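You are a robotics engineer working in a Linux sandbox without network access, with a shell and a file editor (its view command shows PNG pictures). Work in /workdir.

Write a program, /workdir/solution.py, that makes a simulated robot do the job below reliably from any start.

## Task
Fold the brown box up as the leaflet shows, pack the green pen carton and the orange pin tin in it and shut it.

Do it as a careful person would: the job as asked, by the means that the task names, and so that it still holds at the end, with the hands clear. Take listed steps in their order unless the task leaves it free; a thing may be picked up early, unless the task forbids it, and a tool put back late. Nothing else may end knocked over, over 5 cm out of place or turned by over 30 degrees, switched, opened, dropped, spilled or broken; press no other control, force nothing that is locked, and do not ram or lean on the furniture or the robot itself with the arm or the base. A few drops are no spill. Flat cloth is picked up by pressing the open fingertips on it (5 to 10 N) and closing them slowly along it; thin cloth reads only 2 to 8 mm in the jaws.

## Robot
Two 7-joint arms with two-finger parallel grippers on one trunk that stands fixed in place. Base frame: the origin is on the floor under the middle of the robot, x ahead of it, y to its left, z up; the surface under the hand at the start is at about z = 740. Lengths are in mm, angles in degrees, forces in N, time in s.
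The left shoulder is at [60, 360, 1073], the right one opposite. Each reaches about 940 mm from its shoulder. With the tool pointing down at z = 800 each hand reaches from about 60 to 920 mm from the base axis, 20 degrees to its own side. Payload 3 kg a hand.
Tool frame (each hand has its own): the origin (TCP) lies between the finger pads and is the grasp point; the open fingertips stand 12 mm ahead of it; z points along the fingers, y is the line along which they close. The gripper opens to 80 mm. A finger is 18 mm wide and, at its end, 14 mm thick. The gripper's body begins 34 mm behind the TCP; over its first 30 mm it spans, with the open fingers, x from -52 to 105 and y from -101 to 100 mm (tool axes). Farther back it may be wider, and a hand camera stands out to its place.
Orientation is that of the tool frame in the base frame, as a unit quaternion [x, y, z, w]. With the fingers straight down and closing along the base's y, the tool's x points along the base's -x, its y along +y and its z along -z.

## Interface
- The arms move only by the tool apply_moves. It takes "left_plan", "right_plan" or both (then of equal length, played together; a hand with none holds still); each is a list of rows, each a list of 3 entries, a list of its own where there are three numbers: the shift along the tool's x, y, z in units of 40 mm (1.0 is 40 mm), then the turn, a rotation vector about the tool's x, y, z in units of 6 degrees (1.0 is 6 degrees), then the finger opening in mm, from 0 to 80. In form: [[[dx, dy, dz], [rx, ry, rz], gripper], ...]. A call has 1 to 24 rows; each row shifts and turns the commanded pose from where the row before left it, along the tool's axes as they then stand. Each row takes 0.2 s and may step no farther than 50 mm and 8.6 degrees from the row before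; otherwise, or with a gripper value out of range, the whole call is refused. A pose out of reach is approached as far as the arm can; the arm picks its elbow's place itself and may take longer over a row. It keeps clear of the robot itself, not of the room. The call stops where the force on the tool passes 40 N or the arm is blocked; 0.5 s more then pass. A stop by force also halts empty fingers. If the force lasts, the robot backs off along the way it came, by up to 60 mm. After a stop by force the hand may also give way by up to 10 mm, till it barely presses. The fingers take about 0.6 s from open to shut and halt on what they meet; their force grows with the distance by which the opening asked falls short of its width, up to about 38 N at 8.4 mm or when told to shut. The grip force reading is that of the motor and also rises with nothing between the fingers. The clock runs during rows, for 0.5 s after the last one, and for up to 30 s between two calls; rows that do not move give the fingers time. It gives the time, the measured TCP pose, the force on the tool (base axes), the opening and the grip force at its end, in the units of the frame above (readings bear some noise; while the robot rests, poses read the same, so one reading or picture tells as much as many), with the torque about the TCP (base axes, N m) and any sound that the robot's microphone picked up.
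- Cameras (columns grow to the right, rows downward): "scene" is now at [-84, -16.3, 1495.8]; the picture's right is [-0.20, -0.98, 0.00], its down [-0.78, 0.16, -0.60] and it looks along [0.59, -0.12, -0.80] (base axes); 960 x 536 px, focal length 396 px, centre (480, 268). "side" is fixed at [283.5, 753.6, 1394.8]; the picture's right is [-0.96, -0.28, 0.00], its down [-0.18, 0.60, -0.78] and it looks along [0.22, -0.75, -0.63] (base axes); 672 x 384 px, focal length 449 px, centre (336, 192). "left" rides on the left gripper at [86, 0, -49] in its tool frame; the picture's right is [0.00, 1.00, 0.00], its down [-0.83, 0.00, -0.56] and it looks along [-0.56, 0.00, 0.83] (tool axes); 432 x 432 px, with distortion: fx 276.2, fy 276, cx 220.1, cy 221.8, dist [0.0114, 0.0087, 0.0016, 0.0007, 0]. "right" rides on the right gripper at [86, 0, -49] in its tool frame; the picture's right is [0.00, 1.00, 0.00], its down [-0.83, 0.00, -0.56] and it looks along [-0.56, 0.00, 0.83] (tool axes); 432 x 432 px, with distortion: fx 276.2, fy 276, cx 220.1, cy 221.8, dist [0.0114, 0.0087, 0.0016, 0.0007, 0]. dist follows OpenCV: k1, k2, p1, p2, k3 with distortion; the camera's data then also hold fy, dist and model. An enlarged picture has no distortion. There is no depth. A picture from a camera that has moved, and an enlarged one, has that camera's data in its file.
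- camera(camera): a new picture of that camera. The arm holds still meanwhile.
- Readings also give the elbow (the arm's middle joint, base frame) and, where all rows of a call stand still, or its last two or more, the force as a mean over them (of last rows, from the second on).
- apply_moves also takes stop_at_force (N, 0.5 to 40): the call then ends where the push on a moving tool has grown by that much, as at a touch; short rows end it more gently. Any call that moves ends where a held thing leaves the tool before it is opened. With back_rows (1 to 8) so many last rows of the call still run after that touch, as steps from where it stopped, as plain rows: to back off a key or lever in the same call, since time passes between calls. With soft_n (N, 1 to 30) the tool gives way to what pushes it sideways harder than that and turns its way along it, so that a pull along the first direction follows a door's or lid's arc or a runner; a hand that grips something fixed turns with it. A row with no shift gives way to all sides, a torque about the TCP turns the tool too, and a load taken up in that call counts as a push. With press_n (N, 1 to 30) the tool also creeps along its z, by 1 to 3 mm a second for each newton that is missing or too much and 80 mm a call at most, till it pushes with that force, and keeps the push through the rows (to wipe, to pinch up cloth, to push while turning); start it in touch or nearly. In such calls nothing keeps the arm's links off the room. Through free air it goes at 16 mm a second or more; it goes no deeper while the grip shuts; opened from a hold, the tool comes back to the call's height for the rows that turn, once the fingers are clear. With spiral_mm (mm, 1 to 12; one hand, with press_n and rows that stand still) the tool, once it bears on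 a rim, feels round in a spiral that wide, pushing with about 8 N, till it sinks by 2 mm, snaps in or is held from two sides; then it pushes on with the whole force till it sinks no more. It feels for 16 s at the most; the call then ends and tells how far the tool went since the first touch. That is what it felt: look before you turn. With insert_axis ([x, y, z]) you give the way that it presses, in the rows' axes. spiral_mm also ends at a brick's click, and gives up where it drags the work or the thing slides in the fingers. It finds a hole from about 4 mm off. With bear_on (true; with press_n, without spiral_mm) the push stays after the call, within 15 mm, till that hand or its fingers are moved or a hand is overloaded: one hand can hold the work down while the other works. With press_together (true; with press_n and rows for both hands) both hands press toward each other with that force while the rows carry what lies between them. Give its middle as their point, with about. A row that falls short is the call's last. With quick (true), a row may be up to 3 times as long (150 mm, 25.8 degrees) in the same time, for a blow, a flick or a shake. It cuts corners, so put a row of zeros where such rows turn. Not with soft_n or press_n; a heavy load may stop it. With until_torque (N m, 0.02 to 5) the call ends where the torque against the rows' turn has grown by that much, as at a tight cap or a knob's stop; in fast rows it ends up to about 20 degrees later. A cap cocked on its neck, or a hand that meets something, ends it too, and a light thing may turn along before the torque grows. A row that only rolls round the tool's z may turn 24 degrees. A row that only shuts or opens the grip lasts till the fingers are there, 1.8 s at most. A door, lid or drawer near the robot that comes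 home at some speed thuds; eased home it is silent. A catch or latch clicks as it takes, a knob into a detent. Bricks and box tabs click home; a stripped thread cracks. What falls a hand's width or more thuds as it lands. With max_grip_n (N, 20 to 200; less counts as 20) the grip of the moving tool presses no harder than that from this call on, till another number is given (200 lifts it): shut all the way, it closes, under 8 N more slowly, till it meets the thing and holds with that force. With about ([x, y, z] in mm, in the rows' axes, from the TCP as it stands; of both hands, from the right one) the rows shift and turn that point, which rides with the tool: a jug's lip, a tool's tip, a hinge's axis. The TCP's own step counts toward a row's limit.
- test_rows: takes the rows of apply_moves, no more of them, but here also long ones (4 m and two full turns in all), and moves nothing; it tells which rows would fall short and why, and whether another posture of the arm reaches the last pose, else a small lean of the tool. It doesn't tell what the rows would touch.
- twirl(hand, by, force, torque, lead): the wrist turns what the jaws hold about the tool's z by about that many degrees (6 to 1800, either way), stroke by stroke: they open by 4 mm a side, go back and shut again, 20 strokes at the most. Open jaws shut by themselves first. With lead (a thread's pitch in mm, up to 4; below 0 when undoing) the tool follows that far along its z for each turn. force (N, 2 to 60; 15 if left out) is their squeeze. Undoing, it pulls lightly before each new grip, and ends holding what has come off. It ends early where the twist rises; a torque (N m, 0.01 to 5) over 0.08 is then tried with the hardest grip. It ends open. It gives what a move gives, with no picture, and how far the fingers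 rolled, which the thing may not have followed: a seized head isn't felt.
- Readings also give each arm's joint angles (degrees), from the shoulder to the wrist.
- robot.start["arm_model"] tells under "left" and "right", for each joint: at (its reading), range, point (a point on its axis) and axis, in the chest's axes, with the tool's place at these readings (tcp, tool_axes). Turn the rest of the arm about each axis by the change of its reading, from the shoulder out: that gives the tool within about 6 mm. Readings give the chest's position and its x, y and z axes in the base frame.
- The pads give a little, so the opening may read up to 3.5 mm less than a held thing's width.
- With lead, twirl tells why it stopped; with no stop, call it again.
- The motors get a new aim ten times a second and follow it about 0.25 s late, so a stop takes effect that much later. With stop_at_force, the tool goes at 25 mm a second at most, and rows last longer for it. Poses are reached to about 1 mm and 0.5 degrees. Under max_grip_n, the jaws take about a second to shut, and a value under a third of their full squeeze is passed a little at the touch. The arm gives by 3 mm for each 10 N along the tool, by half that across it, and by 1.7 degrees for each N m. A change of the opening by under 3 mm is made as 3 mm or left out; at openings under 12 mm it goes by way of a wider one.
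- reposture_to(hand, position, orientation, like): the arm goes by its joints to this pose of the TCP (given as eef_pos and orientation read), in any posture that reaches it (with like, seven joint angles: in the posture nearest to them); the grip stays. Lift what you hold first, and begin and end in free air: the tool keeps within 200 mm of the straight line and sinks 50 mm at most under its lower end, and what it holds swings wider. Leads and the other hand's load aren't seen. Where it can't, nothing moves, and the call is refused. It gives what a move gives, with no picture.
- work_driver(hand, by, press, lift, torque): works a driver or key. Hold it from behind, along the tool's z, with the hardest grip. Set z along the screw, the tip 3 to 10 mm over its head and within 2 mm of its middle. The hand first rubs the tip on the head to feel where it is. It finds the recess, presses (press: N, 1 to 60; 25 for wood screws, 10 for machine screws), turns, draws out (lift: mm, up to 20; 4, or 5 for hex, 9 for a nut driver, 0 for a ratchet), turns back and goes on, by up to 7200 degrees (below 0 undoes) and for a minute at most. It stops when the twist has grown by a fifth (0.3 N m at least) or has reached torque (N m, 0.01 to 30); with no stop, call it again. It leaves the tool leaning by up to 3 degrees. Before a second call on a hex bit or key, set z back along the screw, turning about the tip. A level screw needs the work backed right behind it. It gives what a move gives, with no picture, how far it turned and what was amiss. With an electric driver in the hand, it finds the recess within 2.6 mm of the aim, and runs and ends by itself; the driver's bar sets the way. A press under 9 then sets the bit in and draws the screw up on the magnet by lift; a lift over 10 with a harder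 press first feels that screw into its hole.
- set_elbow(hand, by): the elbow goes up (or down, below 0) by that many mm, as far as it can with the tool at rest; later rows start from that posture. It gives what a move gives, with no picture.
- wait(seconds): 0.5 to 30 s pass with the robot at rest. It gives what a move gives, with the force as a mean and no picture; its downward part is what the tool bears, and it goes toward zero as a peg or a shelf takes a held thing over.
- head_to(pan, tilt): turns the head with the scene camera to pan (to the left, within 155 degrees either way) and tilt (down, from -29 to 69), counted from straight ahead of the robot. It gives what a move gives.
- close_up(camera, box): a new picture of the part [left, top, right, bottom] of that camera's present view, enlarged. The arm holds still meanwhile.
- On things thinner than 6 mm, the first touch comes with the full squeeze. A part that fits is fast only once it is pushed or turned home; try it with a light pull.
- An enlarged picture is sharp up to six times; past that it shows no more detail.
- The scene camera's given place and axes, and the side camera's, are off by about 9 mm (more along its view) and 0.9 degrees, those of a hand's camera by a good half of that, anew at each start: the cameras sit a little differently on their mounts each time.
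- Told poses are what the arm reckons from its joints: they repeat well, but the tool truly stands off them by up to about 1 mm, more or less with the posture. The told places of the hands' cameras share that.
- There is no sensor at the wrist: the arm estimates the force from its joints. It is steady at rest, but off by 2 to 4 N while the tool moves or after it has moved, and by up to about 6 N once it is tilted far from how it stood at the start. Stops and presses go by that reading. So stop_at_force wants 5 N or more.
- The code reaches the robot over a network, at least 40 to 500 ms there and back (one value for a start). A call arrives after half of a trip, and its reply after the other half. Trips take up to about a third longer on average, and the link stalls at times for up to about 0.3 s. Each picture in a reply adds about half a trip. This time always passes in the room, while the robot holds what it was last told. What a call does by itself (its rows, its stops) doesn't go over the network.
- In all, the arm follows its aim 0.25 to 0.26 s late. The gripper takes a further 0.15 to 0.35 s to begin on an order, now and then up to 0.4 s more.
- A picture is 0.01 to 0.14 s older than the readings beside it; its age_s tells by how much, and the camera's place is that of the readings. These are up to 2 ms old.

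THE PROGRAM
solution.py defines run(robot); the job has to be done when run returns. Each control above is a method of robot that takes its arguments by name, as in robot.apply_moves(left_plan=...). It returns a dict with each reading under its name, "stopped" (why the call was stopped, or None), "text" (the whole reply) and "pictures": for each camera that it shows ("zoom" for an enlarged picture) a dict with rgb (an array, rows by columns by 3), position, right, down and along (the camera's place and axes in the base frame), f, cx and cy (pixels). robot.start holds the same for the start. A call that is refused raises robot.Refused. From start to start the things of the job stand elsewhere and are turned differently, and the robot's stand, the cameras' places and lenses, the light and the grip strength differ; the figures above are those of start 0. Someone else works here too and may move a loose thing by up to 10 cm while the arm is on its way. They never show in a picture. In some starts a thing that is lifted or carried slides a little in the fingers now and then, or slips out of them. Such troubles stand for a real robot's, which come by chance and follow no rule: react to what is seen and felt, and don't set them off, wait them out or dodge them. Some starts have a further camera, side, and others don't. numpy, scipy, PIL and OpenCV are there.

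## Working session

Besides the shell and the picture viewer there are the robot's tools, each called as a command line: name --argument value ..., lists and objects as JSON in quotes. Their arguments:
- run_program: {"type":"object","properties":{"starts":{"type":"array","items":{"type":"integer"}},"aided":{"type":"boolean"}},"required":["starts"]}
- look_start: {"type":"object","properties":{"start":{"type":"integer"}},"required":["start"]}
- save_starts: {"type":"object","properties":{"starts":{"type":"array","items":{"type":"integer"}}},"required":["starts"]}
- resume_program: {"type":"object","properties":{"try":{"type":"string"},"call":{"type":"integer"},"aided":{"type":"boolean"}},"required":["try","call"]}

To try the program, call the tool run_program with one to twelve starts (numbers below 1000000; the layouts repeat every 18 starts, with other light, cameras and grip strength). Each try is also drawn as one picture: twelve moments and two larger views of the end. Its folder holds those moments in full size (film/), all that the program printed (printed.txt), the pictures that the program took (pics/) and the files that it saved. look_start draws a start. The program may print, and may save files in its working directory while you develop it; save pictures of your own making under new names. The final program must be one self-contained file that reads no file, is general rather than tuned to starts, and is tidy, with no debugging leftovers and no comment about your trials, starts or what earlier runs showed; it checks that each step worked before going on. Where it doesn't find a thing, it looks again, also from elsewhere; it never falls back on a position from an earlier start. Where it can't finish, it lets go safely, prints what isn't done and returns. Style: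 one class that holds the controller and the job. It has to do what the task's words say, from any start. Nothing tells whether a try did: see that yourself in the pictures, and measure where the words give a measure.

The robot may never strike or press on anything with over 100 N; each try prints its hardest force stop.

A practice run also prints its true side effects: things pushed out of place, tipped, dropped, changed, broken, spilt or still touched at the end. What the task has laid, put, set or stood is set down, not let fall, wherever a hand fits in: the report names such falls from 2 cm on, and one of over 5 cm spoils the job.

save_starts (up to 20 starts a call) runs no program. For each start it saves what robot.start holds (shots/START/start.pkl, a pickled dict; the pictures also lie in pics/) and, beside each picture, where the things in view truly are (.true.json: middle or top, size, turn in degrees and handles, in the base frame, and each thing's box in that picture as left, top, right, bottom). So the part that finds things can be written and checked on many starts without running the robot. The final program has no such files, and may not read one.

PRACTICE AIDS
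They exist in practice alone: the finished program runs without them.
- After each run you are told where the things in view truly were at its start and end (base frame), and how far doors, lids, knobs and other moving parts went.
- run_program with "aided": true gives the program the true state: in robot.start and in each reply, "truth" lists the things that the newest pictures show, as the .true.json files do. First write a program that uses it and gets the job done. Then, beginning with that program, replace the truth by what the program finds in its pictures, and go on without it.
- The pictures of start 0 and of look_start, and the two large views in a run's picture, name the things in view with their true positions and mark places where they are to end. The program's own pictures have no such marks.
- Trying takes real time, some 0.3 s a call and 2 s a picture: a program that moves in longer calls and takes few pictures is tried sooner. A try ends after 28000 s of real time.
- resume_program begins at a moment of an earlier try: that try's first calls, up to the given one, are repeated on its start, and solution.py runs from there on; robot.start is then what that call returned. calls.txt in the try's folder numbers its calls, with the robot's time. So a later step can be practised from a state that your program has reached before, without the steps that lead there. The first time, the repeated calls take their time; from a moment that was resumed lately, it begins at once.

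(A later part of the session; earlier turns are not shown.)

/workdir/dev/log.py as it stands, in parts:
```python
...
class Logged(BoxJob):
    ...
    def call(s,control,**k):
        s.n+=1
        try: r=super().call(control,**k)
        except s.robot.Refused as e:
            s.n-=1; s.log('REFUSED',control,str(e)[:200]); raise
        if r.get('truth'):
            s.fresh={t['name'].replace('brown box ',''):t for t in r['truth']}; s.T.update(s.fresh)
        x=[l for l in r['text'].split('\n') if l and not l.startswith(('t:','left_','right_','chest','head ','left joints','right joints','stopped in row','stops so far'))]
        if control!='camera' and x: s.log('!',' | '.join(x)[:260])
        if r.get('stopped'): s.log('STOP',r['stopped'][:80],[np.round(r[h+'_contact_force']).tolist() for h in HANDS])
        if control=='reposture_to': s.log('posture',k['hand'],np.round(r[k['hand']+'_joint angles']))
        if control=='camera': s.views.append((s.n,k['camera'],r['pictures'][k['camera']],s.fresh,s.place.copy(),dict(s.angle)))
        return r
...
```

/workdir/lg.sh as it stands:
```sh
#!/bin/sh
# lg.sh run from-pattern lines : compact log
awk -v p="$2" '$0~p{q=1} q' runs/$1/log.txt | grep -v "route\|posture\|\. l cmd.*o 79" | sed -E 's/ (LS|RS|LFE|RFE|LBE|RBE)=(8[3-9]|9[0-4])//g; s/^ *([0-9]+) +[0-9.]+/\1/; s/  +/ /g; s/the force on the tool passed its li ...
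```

```bash
cd /workdir; ./lg.sh 066_start0 "==== 13" 110 170
```

```text
379 ==== 13 shutting the lid
382 match right True est [495.5 -63. -5.8] FW=91 WT=90 IW=90 BW=98 L=135 LF=63 LLW=98 RLW=99 | err [ 1.5 -0.6 0. ] WT=81 IW=98 BW=24
382 > hold right [ 0. -72.8 64.5] 60
385 . r cmd [ 0. -72.8 59.5] off [-0.4 0.2 4.8] a0.3 F [-2. -0. 14.] o 60.2 g0
388 STOP row 6 (left hand): LIMIT at 40 N (th [[-0.0, -0.0, 3.0], [0.0, 2.0, 1.0]]
388 > withdraw
389 ~ BW=-0 L=0 
398 . l cmd [-155.8 590.3 307.7] off [ 2.5 2.3 -1.6] a0.6 F [-1. -1. -1.] o 80.0 g0 j [-129. 71. 118. 142. -56. 91. -27.]
400 ==== 13 shutting the lid
404 match right True est [495.9 -63.4 -5.8] FW=91 WT=90 IW=90 BW=100 L=135 LF=63 LLW=98 RLW=99 | err [ 1.8 -0.4 -0. ] WT=81 IW=98 BW=0 L=2
404 > hold right [ 0. -72.8 64.5] 60
407 . r cmd [ 0. -72.8 59.3] off [ 1.3 -0.5 4.8] a0.5 F [-1. -1. 15.] o 60.2 g0
410 STOP row 6 (left hand): LIMIT at 40 N (th [[2.0, -2.0, 2.0], [-0.0, 2.0, 2.0]]
410 > withdraw
422 ==== 13 shutting the lid
426 match right True est [496.1 -63.4 -5.6] FW=91 WT=90 IW=90 BW=98 L=135 LF=63 LLW=98 RLW=99 | err [ 2.1 -0.7 -0.2] WT=80 IW=99 BW=0 L=2
426 > hold right [ 0. -72.8 64.5] 60
429 . r cmd [ -0. -72.8 59.7] off [0.6 0.5 4.8] a0.4 F [-1. -0. 12.] o 59.6 g0
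432 STOP row 6 (left hand): LIMIT at 40 N (th [[-0.0, 1.0, 4.0], [-0.0, -1.0, 1.0]]
432 > withdraw
444 ==== 13 shutting the lid
448 match right True est [496. -63.8 -5.5] FW=91 WT=89 IW=90 BW=98 L=135 LF=63 LLW=98 RLW=99 | err [ 2. -0.8 0.1] WT=80 IW=99 BW=0 L=2
448 > hold right [ 0. -72.8 64.5] 60
451 . r cmd [ -0. -72.8 59.4] off [ 0. -0.6 4.9] a0.3 F [-1. -0. 14.] o 59.6 g0
454 STOP row 6 (left hand): LIMIT at 40 N (th [[-1.0, -3.0, 5.0], [0.0, 0.0, 2.0]]
454 > withdraw
455 ~ [494. -64. -6. 0.]
466 ==== 13 shutting the lid
470 match right True est [495.4 -64.4 -5.8] FW=91 WT=89 IW=90 BW=99 L=135 LF=63 LLW=98 RLW=99 | err [ 1.4 -0.8 0. ] WT=80 IW=99 BW=0
470 > hold right [ 0. -72.8 64.5] 60
473 . r cmd [ 0. -72.8 59.7] off [ 1.1 -0.5 4.9] a0.1 F [-1. 0. 11.] o 60.4 g1
476 . l cmd [ 0. 169.9 12. ] off [ 2.1 -1.2 12.6] a1.8 F [-2. -2. 37.] o 77.4 g0
477 STOP row 2 (left hand): LIMIT at 50 N (th [[1.0, 1.0, 4.0], [-0.0, 2.0, 1.0]]
477 > withdraw
478 ~ WT=80 [493. -70. -6. 0.]
483 . l cmd [ 3.6 181. 58.9] off [-1.5 1.9 -4.1] a2.0 F [ 3. -1. -2.] o 80.0 g0 j [-48. 55. 60. 134. -54. 23. 45.]
484 . l cmd [ 3.6 181. 58.9] off [-1.5 1.9 -4.3] a2.1 F [ 2. -1. -2.] o 80.0 g0 j [-48. 55. 60. 134. -54. 23. 44.]
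485 . l cmd [ 3.4 191.5 81.6] off [-1. 2.4 -4.7] a2.0 F [ 1. -0. -1.] o 80.0 g0 j [-53. 54. 64. 136. -52. 26. 43.]
486 . l cmd [ 3.4 191.5 200. ] off [-0.7 6.6 -4.1] a2.0 F [-1. -1. -1.] o 80.0 g0 j [-68. 52. 86. 138. -41. 39. 41.]
489 > withdraw
489 mount {'scene': array([ -1.9, -0.3, -11. , 0.4, -0.4, 0.2]), 'left': array([ 1.1, 2.7, 3.6, -0.1, -0. , 0.2]), 'right': array([ 1.1, 6.2, 22.2, -0.1, -0. , -0.5])}
```

```bash
cd /workdir && for s in 8 0 10 17 3 5; do echo "--- $s"; grep -n "====\|STOP.*limit\|interrupted\|False\|withdraw" runs/066_start$s/log.txt | sed -E 's/^[0-9]+: *//; s/ +/ /g; s/the force on the tool passed its limit/LIMIT/; s/stopped in //; s/ est .*//' | cut -c1-110 | awk '/====/{printf "[%s@%s] ", $4, $1; next} {print "\n   " $0}'; echo; done
```

```text
--- 8
[0@0] [1@23] [2@25] [3@64] [4@99] [5@132] 
   149 287.1 STOP row 14 (left hand): LIMIT at 40 N (t [[0.0, -0.0, -1.0], [-0.0, 0.0, -1.0]]

   174 344.9 STOP row 1 (right hand): LIMIT at 40 N (t [[-0.0, -0.0, 0.0], [1.0, -4.0, 7.0]]

   177 350.6 STOP row 1 (right hand): LIMIT at 40 N (t [[-1.0, -1.0, -0.0], [-1.0, -1.0, -0.0]]
[6@184] [7@217] [8@240] [9@268] [10@304] [11@335] [12@351] [13@367] 
--- 0
[0@0] [1@23] [2@25] [3@77] [4@112] [5@145] 
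   188 385.6 STOP row 1 (right hand): LIMIT at 40 N (t [[2.0, 1.0, 4.0], [-0.0, -1.0, 4.0]]

   191 392.1 STOP row 3 (right hand): LIMIT at 40 N (t [[2.0, 1.0, 4.0], [0.0, -1.0, -1.0]]

   194 397.6 STOP row 3 (left hand): LIMIT at 40 N (th [[1.0, -0.0, 1.0], [-1.0, -0.0, 1.0]]
[6@201] [7@234] [8@257] [9@281] 
   307 626.0 match left False
[10@315] [11@347] [12@363] [13@379] 
   388 788.0 STOP row 6 (left hand): LIMIT at 40 N (th [[-0.0, -0.0, 3.0], [0.0, 2.0, 1.0]]

   388 788.0 > withdraw
[13@400] 
   410 826.0 STOP row 6 (left hand): LIMIT at 40 N (th [[2.0, -2.0, 2.0], [-0.0, 2.0, 2.0]]

   410 826.0 > withdraw
[13@422] 
   432 865.9 STOP row 6 (left hand): LIMIT at 40 N (th [[-0.0, 1.0, 4.0], [-0.0, -1.0, 1.0]]

   432 865.9 > withdraw
[13@444] 
   454 904.2 STOP row 6 (left hand): LIMIT at 40 N (th [[-1.0, -3.0, 5.0], [0.0, 0.0, 2.0]]

   454 904.2 > withdraw
[13@466] 
   477 944.5 STOP row 2 (left hand): LIMIT at 50 N (th [[1.0, 1.0, 4.0], [-0.0, 2.0, 1.0]]

   477 944.5 > withdraw

   489 965.4 > withdraw

--- 10
[0@0] [1@23] [2@25] [3@77] [4@112] [5@145] 
   185 403.8 STOP row 10 (right hand): LIMIT at 41 N ( [[-2.0, 1.0, 4.0], [-1.0, -2.0, 3.0]]

   201 433.7 => False
[5@201] 
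   216 470.1 STOP row 3 (left hand): LIMIT at 40 N (th [[-1.0, 1.0, 1.0], [-2.0, -1.0, 0.0]]

   222 480.4 STOP row 3 (left hand): LIMIT at 40 N (th [[-2.0, 2.0, -0.0], [-1.0, 0.0, -0.0]]
[6@235] [7@268] [8@291] [9@328] [10@364] [11@395] 
   403 888.2 interrupted: the green pen carton isn't in the fingers

   403 888.2 > withdraw
[11@409] 
   415 912.6 spot right ton [643.6 16.9 77.3] False true [639.0, 18.0, 749.0] -106.0
[12@428] [13@444] 
--- 17
[0@0] [1@23] [2@25] [3@76] [4@112] [5@145] 
   173 331.1 match right False

   194 377.6 interrupted: the wall isn't in the fingers

   195 380.0 > withdraw
[5@201] 
   210 408.6 match right False

   214 417.4 match scene False

   218 427.3 > withdraw
[5@223] 
   248 494.8 interrupted: the inner wall has caught on the ears

   249 498.1 > withdraw
[5@261] [6@297] [7@330] [8@353] [9@379] [10@416] [11@447] [12@463] [13@479] 
--- 3
[0@0] 
   3 3.5 match scene False

   25 39.0 match scene False
[1@45] [2@47] [3@102] [4@137] [5@170] 
   181 318.0 STOP row 6 (left hand): LIMIT at 40 N (th [[2.0, -1.0, -3.0], [-1.0, -1.0, 1.0]]

   189 334.1 STOP row 15 (left hand): LIMIT at 40 N (t [[-0.0, -1.0, -3.0], [1.0, 0.0, -1.0]]

   197 355.0 => False
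[5@197] 
   240 450.1 STOP row 1 (right hand): LIMIT at 40 N (t [[2.0, -0.0, 2.0], [-1.0, -3.0, 3.0]]

   243 455.0 STOP row 1 (right hand): LIMIT at 40 N (t [[-1.0, -1.0, 3.0], [1.0, -2.0, 5.0]]
[6@252] [7@285] [8@319] [9@344] [10@380] [11@411] [12@427] [13@443] 
--- 5
[0@0] [1@23] [2@25] [3@65] [4@100] [5@133] 
   178 396.5 STOP row 1 (right hand): LIMIT at 40 N (t [[1.0, 1.0, 1.0], [1.0, -0.0, 1.0]]

   188 416.8 => False
[5@188] 
   212 470.5 STOP row 1 (right hand): LIMIT at 40 N (t [[0.0, 1.0, 2.0], [1.0, 0.0, -1.0]]
[6@219] [7@252] [8@275] [9@310] [10@335] [11@366] [12@382] [13@398] 
```

```bash
cd /workdir && for s in 8 0 ; do echo "--- $s"; ./lg.sh 066_start$s "==== 5" 200 120 | awk '/==== 6/{exit} {print}'; done
```

```text
--- 8
132 ==== 5 rolling the front wall over them
133 > hold left [ 0. 148. 3.] 80
139 match right True est [ 499.1 -123.8 -0.5] LBE=-18 RBE=-14 | err [-0.5 0.2 -0. ] 
139 > lift_front_wall
139 > push_edge right [ -0. -196.3 -0. ] [-0. -1. -0.] 3.4
141 . r cmd [ 0. -215.8 -2. ] off [-0.1 0.1 2.4] a0.2 F [-4. 0. 7.] o 0.0 g32
143 . r cmd [ 0. -205.7 0.3] off [ 0.5 -4. 0.6] a0.3 F [-0. -9. -0.] o 0.0 g32
143 = (array([ 0. , -205.7, 0.3]), np.float64(3.9984357642350403))
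144 ~ FW=30 IW=12 WT=14 
146 ~ FW=11 IW=1 WT=1 
146 > curl_front_wall
149 STOP row 14 (left hand): LIMIT at 40 N (t [[0.0, -0.0, -1.0], [-0.0, 0.0, -1.0]]
150 ~ FW=15 IW=50 WT=14 [ 502. -112. -1. 0.]
152 ~ FW=80 IW=31 WT=10 
154 ~ FW=42 IW=27 WT=6 
157 match right True est [ 501.2 -112.7 -0.8] FW=41 WT=9 IW=24 LBE=-19 RBE=-14 | err [-0.5 0.7 -0.1] 
157 > roll_front_wall
159 ~ FW=73 
160 ~ FW=90 IW=31 WT=10 [ 502. -113. -1. 2.]
161 ~ IW=36 LFE=103 RFE=99 
162 ~ IW=47 LFE=98 RFE=95 WT=16 [ 502. -113. -1. 0.]
163 ~ IW=66 WT=22 
164 ~ IW=99 
165 ~ IW=116 
166 ~ IW=124 WT=18 
166 > seat_front_wall
167 ~ IW=128 WT=22 
168 ~ WT=31 
169 ~ IW=123 WT=47 
170 ~ WT=57 
170 . r cmd [ 0. -78. 20.] off [ 0.8 -1.8 2. ] a0.5 F [-1. -2. 9.] o 8.6 g41
171 ~ WT=53 
172 ~ IW=106 WT=70 
172 . r cmd [ 0. -79.8 6. ] off [0.2 0.6 7.5] a0.6 F [-5. 2. 24.] o 12.5 g0
173 . r cmd [ 0. -79.8 4.6] off [0.3 0.6 8.9] a0.7 F [-7. 1. 30.] o 12.5 g0
174 STOP row 1 (right hand): LIMIT at 40 N (t [[-0.0, -0.0, 0.0], [1.0, -4.0, 7.0]]
175 ~ IW=111 
175 . r cmd [ 0. -79.8 5.3] off [ 0.8 -0.1 8.3] a0.5 F [-5. -6. 26.] o 8.9 g42
176 . r cmd [ 0. -79.8 4.5] off [0.2 0.6 8.9] a0.7 F [-4. -6. 28.] o 12.9 g0
177 STOP row 1 (right hand): LIMIT at 40 N (t [[-1.0, -1.0, -0.0], [-1.0, -1.0, -0.0]]
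178 . r cmd [ -0. -79.8 4.6] off [ 1.1 -0.5 8.8] a0.5 F [-5. -7. 26.] o 8.9 g42
179 ! heard: click, click
179 ~ IW=97 WT=82 
179 . r cmd [ -0. -79.8 3.9] off [0.8 1.2 8.1] a0.6 F [-6. -4. 23.] o 12.9 g0
180 . r cmd [ -0. -79.8 3.9] off [0.9 1.6 8.5] a0.7 F [-4. -3. 2.] o 30.0 g0 j [-25. 34. 38. 136. -55. 24. 60.]
181 . r cmd [ -0. -79.8 3.9] off [1. 1.6 8.9] a0.7 F [-1. -2. -1.] o 79.9 g0 j [-25. 34. 38. 136. -55. 24. 60.]
182 . r cmd [ 1. -78.2 200. ] off [ 0.2 -0.1 -9.2] a0.6 F [-1. -0. -2.] o 79.9 g0 j [-76. 11. 97. 141. -16. 41. 34.]
184 match right True est [ 501.3 -113.6 -0.9] FW=90 WT=39 IW=117 LBE=-19 RBE=-14 | err [-0.6 0.7 -0.1] WT=82 IW=97
184 => True est [ 501.3 -113.6 -0.9] FW=90 WT=90 IW=90 LBE=-19 RBE=-14 | err [-0.6 0.7 -0.1] WT=82 IW=97
--- 0
145 ==== 5 rolling the front wall over them
146 > hold left [ 0. 148. 3.] 80
152 match right True est [491.1 -66.1 -7. ] LBE=-19 RBE=-15 | err [ 1.2 -0.9 -0. ] 
152 > lift_front_wall
152 > push_edge right [ -0. -196.3 -0. ] [-0. -1. -0.] 3.4
154 . r cmd [ 0. -215.8 -2. ] off [-0. 1.5 2.5] a0.3 F [-2. -2. 10.] o 0.0 g29
156 . r cmd [ 0. -205.7 0.4] off [ 0. -2.7 0.5] a0.2 F [ -1. -14. 6.] o 0.0 g29
157 . r cmd [ 0. -204.6 0.4] off [ 0.1 -3.6 0.5] a0.3 F [ -1. -14. 6.] o 0.0 g29
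157 = (array([ 0. , -204.6, 0.4]), np.float64(3.5701201946928336))
158 ~ FW=30 IW=14 WT=16 
160 ~ FW=10 IW=0 WT=4 
160 > curl_front_wall
163 ~ FW=4 IW=83 WT=30 
163 . r cmd [ 0. -145.2 17.1] off [ 0.5 -0.6 1.8] a0.3 F [-0. -7. 4.] o 0.0 g29
165 ~ FW=74 IW=61 WT=20 
167 ~ FW=38 IW=46 WT=14 
170 match right True est [492.3 -65. -7. ] FW=38 WT=16 IW=46 LBE=-19 RBE=-15 | err [ 1.2 -0.9 0.1] 
170 > roll_front_wall
172 ~ FW=64 
173 ~ FW=82 IW=52 WT=16 
175 ~ FW=87 
176 ~ IW=70 WT=21 
177 ~ FW=90 IW=92 WT=27 
178 ~ FW=87 IW=108 
179 ~ IW=116 
179 > seat_front_wall
180 ~ FW=90 IW=124 
181 STOP row 5 (right hand): the held thing left the tool; the commanded pose [[0.0, -0.0, 0.0], [-0.0, -1.0, 2.0]]
182 ~ WT=32 [490. -66. -7. 0.]
183 ~ WT=45 
184 ~ WT=57 
185 ~ WT=52 
186 ~ IW=109 WT=66 
186 . r cmd [ 0. -79.3 6. ] off [0.5 2.1 8.4] a0.5 F [-6. -1. 24.] o 13.4 g3
187 ~ IW=105 WT=70 
187 . r cmd [ 0. -79.3 4.4] off [0.6 1.8 9.6] a0.6 F [-7. -3. 29.] o 13.2 g3
188 STOP row 1 (right hand): LIMIT at 40 N (t [[2.0, 1.0, 4.0], [-0.0, -1.0, 4.0]]
189 ~ IW=112 
189 . r cmd [ 0. -79.3 4.8] off [1.2 0.8 9.4] a0.7 F [-4. -6. 32.] o 8.8 g38
190 ~ IW=107 
190 . r cmd [ 0. -79.3 6.4] off [0.9 2.1 7.5] a1.1 F [-3. -2. 22.] o 13.6 g2
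191 STOP row 3 (right hand): LIMIT at 40 N (t [[2.0, 1.0, 4.0], [0.0, -1.0, -1.0]]
192 ~ IW=113 WT=67 [492. -65. -7. 0.]
192 . r cmd [ 0. -79.3 4. ] off [ 1.7 1.3 10.4] a0.6 F [-3. -4. 33.] o 8.8 g38
193 ~ IW=106 
193 . r cmd [ 0. -79.3 6.1] off [1.5 2.8 7.7] a1.2 F [-1. 0. 23.] o 13.8 g4
194 STOP row 3 (left hand): LIMIT at 40 N (th [[1.0, -0.0, 1.0], [-1.0, -0.0, 1.0]]
195 ~ WT=72 
195 . r cmd [ 0. -79.3 4. ] off [1.9 0.9 9.7] a0.8 F [-1. -3. 25.] o 9.0 g38
196 ! heard: click, click
196 ~ IW=95 WT=85 
196 . r cmd [ 0. -79.3 2.8] off [2. 2.3 9.4] a1.0 F [-0. -1. 25.] o 13.0 g0
197 . r cmd [ 0. -79.3 2.8] off [1.6 2. 9.9] a1.0 F [0. 0. 1.] o 30.0 g0 j [-17. 34. 36. 136. -53. 24. 72.]
198 . r cmd [ 0. -79.3 2.8] off [2. 2.1 9.8] a1.0 F [-0. 0. 0.] o 79.6 g0 j [-17. 34. 36. 136. -53. 24. 72.]
199 . r cmd [ 2. -77.2 200. ] off [ 0.6 -1.2 -10.1] a0.8 F [ 1. -1. -0.] o 79.6 g0 j [-69. 6. 96. 140. -8. 40. 40.]
201 match right True est [493.8 -65.5 -7.1] FW=90 WT=40 IW=122 LBE=-18 RBE=-15 | err [ 1.6 -0.4 -0.1] WT=84 IW=95
201 => True est [493.8 -65.5 -7.1] FW=90 WT=90 IW=90 LBE=-18 RBE=-15 | err [ 1.6 -0.4 -0.1] WT=84 IW=95
```

```bash
cd /workdir && for s in 17 3 ; do echo "--- $s"; ./lg.sh 066_start$s "==== 5" 200 120 | awk '/==== 6/{exit} {print}'; done
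```

```text
--- 17
145 ==== 5 rolling the front wall over them
146 > hold left [ 0. 148. 3.] 80
152 match right True est [545.6 65.1 -5.2] LBE=-18 RBE=-13 | err [ 0.2 -1.3 0.1] 
152 > lift_front_wall
152 > push_edge right [ -0. -196.3 -0. ] [-0. -1. -0.] 3.4
159 . r cmd [ 0. -205.7 0.6] off [ 1.9 -2.7 0.1] a0.5 F [ 0. -8. 3.] o 0.0 g27
160 . r cmd [ 0. -204.6 0.6] off [ 2.2 -2.7 0. ] a0.5 F [ 0. -10. 3.] o 0.0 g27
160 = (array([ 0. , -204.6, 0.6]), np.float64(2.7235921489140935))
161 ~ FW=32 IW=12 WT=13 [546. 68. -5. 0.]
163 ~ FW=12 IW=0 WT=0 
163 > curl_front_wall
166 ~ FW=16 IW=48 WT=10 [549. 79. -5. 0.]
168 ~ FW=78 IW=33 WT=7 
170 ~ FW=40 IW=28 WT=4 
173 match right False est [549.1 77.5 -5.1] FW=40 WT=6 IW=18 LBE=-18 RBE=-14 | err [ 0. -0.6 -0.1] IW=28
177 match scene True est [548.3 77.1 -5.1] FW=40 WT=8 IW=23 LBE=-17 RBE=-13 | err [ 0.5 -0.7 0. ] 
181 match right True est [548.8 77.3 -5.1] FW=35 WT=43 IW=134 LBE=-18 RBE=-14 | err [ 0.8 -0.6 0. ] IW=28 WT=4 FW=40
181 > roll_front_wall
183 ~ FW=43 [552. 119. -5. 0.]
184 ~ [554. 148. -5. 0.]
185 ~ [555. 163. -5. 0.]
186 ~ [556. 178. -5. 0.]
187 ~ FW=40 [556. 184. -5. 0.]
188 ~ [557. 191. -5. 0.]
189 ~ FW=30 [558. 214. -5. 0.]
190 ~ FW=26 IW=25 [558. 223. -4. 0.]
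190 > seat_front_wall
193 ~ IW=23 
194 interrupted: the wall isn't in the fingers
195 ~ [563. 238. -5. 0.]
195 > withdraw
197 ~ FW=30 
201 . r cmd [ -93.9 -628. 307.7] off [1.1 3. 2.6] a0.1 F [ 1. -1. -1.] o 79.7 g0 j [-24. -28. -4. 148. -2. 60. -71.]
201 ==== 5 rolling the front wall over them
201 > hold left [ 0. 148. 3.] 80
210 match right False est [556.5 93.3 -0.8] FW=90 WT=26 IW=76 LBE=-18 RBE=-13 | err [ -6.5 -144.5 4.2] FW=30 WT=2 IW=22
214 match scene False est [555.4 166.2 -8.7] FW=89 WT=39 IW=117 LBE=-17 RBE=-13 | err [ -7.5 -71.6 -3.5] 
214 > search
214 match scene True est [563.4 236.2 -5.1] FW=91 WT=39 IW=117 LBE=-17 RBE=-14 | err [ 0.5 -1.6 0. ] 
218 match right True est [563.5 236.9 -5.2] FW=29 WT=6 IW=21 LBE=-18 RBE=-14 | err [ 0.5 -0.7 -0. ] WT=2
218 > withdraw
223 ==== 5 rolling the front wall over them
223 > drag [540. 70. -6.]
227 match left True est [560.8 238.4 -5.1] FW=29 WT=6 IW=21 LBE=-18 RBE=-13 | err [-2.2 0.8 0. ] 
227 > pinch left [91.5 0. 30. ] 3.0
229 ~ [561. 237. -5. 0.]
230 ~ [540. 69. -6. 0.]
231 ~ 
234 match left True est [538.2 70. -5.7] FW=31 WT=6 IW=21 LBE=-18 RBE=-13 | err [-1.9 1. 0. ] 
234 > hold left [ 0. 148. 3.] 80
241 match right True est [540.7 68. -5.9] FW=25 WT=8 IW=26 LBE=-18 RBE=-14 | err [ 0.5 -1. -0. ] IW=22 WT=2
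241 > roll_front_wall
243 ~ FW=72 IW=27 
244 ~ FW=90 IW=32 WT=7 [541. 69. -6. 2.]
245 ~ BW=4 LFE=128 RFE=124 WT=13 [541. 70. -6. 5.]
245 . r cmd [ 0. -81.3 60.6] off [ 1.3 -5.4 -0.3] a0.2 F [ -0. -14. 2.] o 49.0 g0
246 ~ BW=0 IW=45 LFE=108 LS=82 RFE=112 [542. 70. -6. 0.]
247 ~ IW=66 LFE=104 RFE=107 WT=18 
248 ~ IW=89 LFE=99 RFE=101 
248 . r cmd [ -0. -65.1 40.1] off [1. 0.5 7.7] a0.9 F [-0. -5. 18.] o 42.0 g0
248 interrupted: the inner wall has caught on the ears
249 ~ IW=79 LFE=95 RFE=96 WT=13 
249 . r cmd [ -0. -65.1 40.1] off [ 1.1 1.1 10.3] a1.5 F [ 2. -2. 1.] o 79.7 g0 j [ -2. 38. 34. 122. -26. 17. 55.]
249 > withdraw
251 ~ FW=55 IW=47 WT=5 
251 . r cmd [ 0.8 -73.3 84.1] off [ -1.2 -1.1 -11.5] a1.4 F [ 1. -1. -1.] o 79.9 g0 j [ -4. 35. 37. 124. -24. 21. 53.]
252 . r cmd [ 0.8 -73.3 84.1] off [ -1.1 -1.1 -11.5] a1.5 F [ 1. -2. -0.] o 79.9 g0 j [ -4. 35. 37. 124. -24. 21. 53.]
253 ~ FW=51 
253 . r cmd [ 0.6 -80. 108.2] off [ -0.6 0.3 -11.5] a1.4 F [-0. -1. -0.] o 79.7 g0 j [ -8. 32. 40. 126. -21. 23. 52.]
260 . r cmd [ 0.6 -80. 200. ] off [ 0.2 2.2 -11.4] a1.4 F [ 1. -2. 1.] o 79.7 g0 j [-17. 21. 52. 125. -10. 33. 45.]
261 ==== 5 rolling the front wall over them
261 > hold left [ 0. 148. 3.] 80
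270 match right True est [542.2 68. -5.7] FW=50 WT=15 IW=40 LBE=-18 RBE=-13 | err [ 0.3 -0.9 -0.1] IW=46 WT=5
270 > roll_front_wall
272 ~ FW=67 
273 ~ FW=85 
275 ~ FW=90 IW=54 
276 ~ IW=76 WT=12 
277 ~ IW=101 WT=15 
278 ~ IW=111 WT=18 
278 . r cmd [ 0. -65.6 29.7] off [0.5 2.4 4.2] a0.5 F [ 1. -0. 10.] o 39.1 g1
279 ~ IW=114 WT=22 
279 . r cmd [ 0. -66.5 26. ] off [0.7 1.9 5.1] a0.7 F [ 1. 1. 12.] o 36.2 g9
279 > seat_front_wall
280 ~ IW=117 WT=28 
280 . r cmd [ 0. -70.5 25. ] off [0.6 2. 4.5] a0.4 F [0. 0. 9.] o 29.5 g5
281 ~ IW=122 WT=34 
282 ~ WT=46 
282 . r cmd [ 0. -76. 22.] off [0.8 0.9 3.3] a0.1 F [-1. -1. 8.] o 14.9 g7
283 ~ WT=56 
283 . r cmd [ 0. -78. 20.] off [0.7 0. 3.4] a0.2 F [-1. -4. 11.] o 8.6 g34
284 ~ WT=52 
284 . r cmd [ 0. -78. 20.] off [0.2 1.1 3.6] a0.5 F [ 2. 2. -1.] o 13.2 g2 j [ 9. 40. 27. 115. -33. 33. 64.]
285 ~ IW=118 WT=56 
285 . r cmd [ 0. -78. 6.] off [1. 2.1 8.4] a0.5 F [-1. -2. 19.] o 13.4 g2
286 ~ IW=113 WT=60 
286 . r cmd [ 0. -78. 2.5] off [ 1.1 2.4 11.5] a0.5 F [-4. -4. 27.] o 13.9 g5
287 ~ IW=116 WT=64 
287 . r cmd [ 0. -78. 2.] off [ 1.2 0. 11.6] a0.5 F [-4. -8. 27.] o 8.9 g35
288 ~ IW=104 WT=70 
288 . r cmd [ 0. -78. 1.7] off [ 1.5 2.1 11.3] a1.0 F [-6. -6. 24.] o 13.9 g3
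289 . r cmd [ 0. -78. -0.1] off [ 1.4 1.6 13. ] a0.8 F [-8. -8. 27.] o 12.2 g29
290 ~ IW=110 [542. 68. -6. 0.]
290 . r cmd [ 0. -78. -0.5] off [ 2.2 0.9 13.6] a1.4 F [ -4. -11. 32.] o 13.0 g0
291 . r cmd [ 0. -78. 1.] off [ 2.3 0. 12.1] a0.5 F [-1. -7. 24.] o 9.1 g35
292 ! heard: click, click
292 ~ IW=95 WT=84 
292 . r cmd [ 0. -78. -0.4] off [ 2.3 1.4 11.7] a1.2 F [-3. -8. 28.] o 13.0 g0
293 . r cmd [ 0. -78. -0.4] off [ 3.1 1.6 11.8] a1.3 F [ 1. -2. 3.] o 30.0 g0 j [ 9. 41. 25. 115. -33. 30. 64.]
294 . r cmd [ 0. -78. -0.4] off [ 3. 1.6 11.8] a1.2 F [ 1. -2. 3.] o 79.9 g0 j [ 9. 41. 25. 115. -33. 30. 64.]
295 . r cmd [ 3. -76.4 200. ] off [ -1.2 1.7 -12.1] a1.1 F [ 2. -1. -1.] o 79.9 g0 j [ 2. 21. 37. 116. -16. 48. 53.]
297 match right True est [543.4 68.2 -5.6] FW=89 WT=39 IW=117 LBE=-19 RBE=-13 | err [ 0.7 -0.5 -0.1] WT=84 IW=95
297 => True est [543.4 68.2 -5.6] FW=90 WT=90 IW=90 LBE=-19 RBE=-13 | err [ 0.7 -0.5 -0.1] WT=84 IW=95
--- 3
170 ==== 5 rolling the front wall over them
171 > hold left [ 0. 148. 3.] 80
175 . l cmd [ 0. 148. -3.7] off [1.3 0.2 6.4] a0.4 F [-3. 1. 15.] o 80.0 g0
177 match right True est [488.6 109.2 -18.7] LBE=-21 RBE=-15 | err [0.3 0.6 0.1] 
177 > lift_front_wall
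177 > push_edge right [ -0. -196.3 -0. ] [-0. -1. -0.] 3.4
179 . r cmd [ 0. -215.8 -2. ] off [-1.3 0.8 2.5] a0.5 F [-1. -3. 9.] o 0.0 g33
181 STOP row 6 (left hand): LIMIT at 40 N (th [[2.0, -1.0, -3.0], [-1.0, -1.0, 1.0]]
182 ~ [490. 111. -19. 0.]
183 . r cmd [ 0. -203.7 0.4] off [-0.4 -3.8 0.3] a0.4 F [-0. -7. 4.] o 0.0 g33
183 = (array([ 0. , -203.7, 0.4]), np.float64(3.778707806359364))
184 ~ FW=30 IW=13 WT=14 
186 ~ FW=11 IW=1 WT=1 
186 > curl_front_wall
189 STOP row 15 (left hand): LIMIT at 40 N (t [[-0.0, -1.0, -3.0], [1.0, 0.0, -1.0]]
190 ~ FW=6 [494. 120. -19. 0.]
192 ~ FW=9 
197 match right True est [494. 120.3 -18.7] FW=4 WT=2 IW=8 LBE=-21 RBE=-15 | err [0.3 0.6 0.1] 
197 => False est [494. 120.3 -18.7] FW=4 WT=2 IW=8 LBE=-21 RBE=-15 | err [0.3 0.6 0.1] 
197 ==== 5 rolling the front wall over them
198 > hold left [ 0. 148. 3.] 80
202 . l cmd [ -0. 148. -3.7] off [-0.3 -0.4 6.4] a0.2 F [-5. -2. 18.] o 80.0 g0
204 match right True est [493.7 119.9 -18.7] FW=8 LBE=-21 RBE=-15 | err [0.7 0.5 0.2] 
204 > lift_front_wall
204 > push_edge right [ -0. -196.3 -0. ] [-0. -1. -0.] 3.4
206 . r cmd [ -0. -215.8 -2. ] off [-1.6 -1. 2.3] a0.3 F [-0. -1. 8.] o 0.0 g33
208 . r cmd [ -0. -205.7 0.2] off [-1.1 -5.2 0.1] a0.6 F [ -0. -16. 9.] o 0.0 g33
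208 = (array([ 0. , -205.7, 0.2]), np.float64(5.176547848640212))
209 ~ BW=3 FW=32 IW=7 WT=8 [495. 121. -19. 3.]
211 ~ BW=-0 FW=13 IW=1 WT=1 [495. 120. -19. 0.]
211 > curl_front_wall
214 ~ IW=53 WT=14 [498. 129. -19. 0.]
216 ~ FW=81 IW=34 WT=10 
218 ~ FW=42 IW=29 WT=7 
221 match right True est [498.9 129.3 -18.6] FW=50 WT=3 IW=9 LBE=-21 RBE=-16 | err [0.9 1.1 0.1] IW=29 WT=7 FW=42
221 > roll_front_wall
223 ~ FW=72 
224 ~ FW=90 IW=32 WT=10 
225 ~ IW=38 LFE=95 
226 ~ IW=49 WT=15 
227 ~ IW=66 WT=21 
228 ~ IW=99 
229 ~ IW=118 
230 ~ IW=125 WT=18 
230 > seat_front_wall
231 STOP row 5 (right hand): the held thing left the tool; the commanded pose [[-1.0, -3.0, 1.0], [1.0, 2.0, 1.0]]
232 ~ IW=129 [498. 127. -19. 0.]
233 STOP row 5 (right hand): the held thing left the tool; the commanded pose [[0.0, -2.0, -1.0], [0.0, 1.0, 2.0]]
234 ~ WT=30 
235 ~ IW=124 WT=44 
236 ~ WT=57 
236 . r cmd [ -0. -78. 20.] off [-0.8 -2.7 2.8] a0.6 F [-2. -6. 10.] o 8.4 g43
237 ~ WT=52 
238 ~ IW=113 WT=62 
238 . r cmd [ 0. -80.7 6. ] off [-0.3 1.4 8. ] a0.5 F [-1. -1. 17.] o 13.6 g0
239 ~ IW=105 WT=69 
239 . r cmd [ 0. -80.7 1.6] off [-0.5 2. 11.7] a0.6 F [-3. -3. 26.] o 13.6 g3
240 STOP row 1 (right hand): LIMIT at 40 N (t [[2.0, -0.0, 2.0], [-1.0, -3.0, 3.0]]
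241 ~ IW=110 
241 . r cmd [ 0. -80.7 1. ] off [-0.2 1.2 12.2] a0.5 F [-5. -9. 31.] o 9.0 g32
242 . r cmd [ 0. -80.7 2.2] off [-0. 2.1 11.2] a1.1 F [-5. -9. 28.] o 13.0 g0
243 STOP row 1 (right hand): LIMIT at 40 N (t [[-1.0, -1.0, 3.0], [1.0, -2.0, 5.0]]
244 ~ [500. 128. -19. 0.]
244 . r cmd [ 0. -80.7 2. ] off [ 0.9 1.2 11.6] a0.7 F [ -3. -12. 31.] o 9.0 g43
245 . r cmd [ 0. -80.7 3.2] off [ 0.6 2.2 10.2] a1.2 F [ 0. -5. 22.] o 13.0 g0
246 . r cmd [ 0. -80.7 1. ] off [ 1.1 1.4 12.2] a0.7 F [-1. -8. 24.] o 9.0 g44
247 ! heard: click, click
247 ~ IW=96 WT=84 
247 . r cmd [ 0. -80.7 -0.6] off [ 0.8 3. 12.3] a1.4 F [-2. -7. 29.] o 13.0 g0
248 . r cmd [ 0. -80.7 -0.6] off [ 0.8 2.8 12.1] a1.0 F [-2. -6. 27.] o 29.8 g0
249 ~ IW=93 WT=87 
249 . r cmd [ 0. -80.7 -0.6] off [ 0.9 3. 12.1] a1.2 F [-2. -7. 29.] o 80.0 g0
250 . r cmd [ 0.9 -77.7 200. ] off [ 0.1 1. -11.7] a0.9 F [-1. -1. 0.] o 80.0 g0 j [ 24. 17. 22. 118. -9. 46. 70.]
252 match right True est [500.4 128.8 -18.6] FW=90 WT=39 IW=117 LBE=-21 RBE=-15 | err [0.8 1. 0.3] WT=86 IW=93
252 => True est [500.4 128.8 -18.6] FW=90 WT=90 IW=90 LBE=-21 RBE=-15 | err [0.8 1. 0.3] WT=86 IW=93
```

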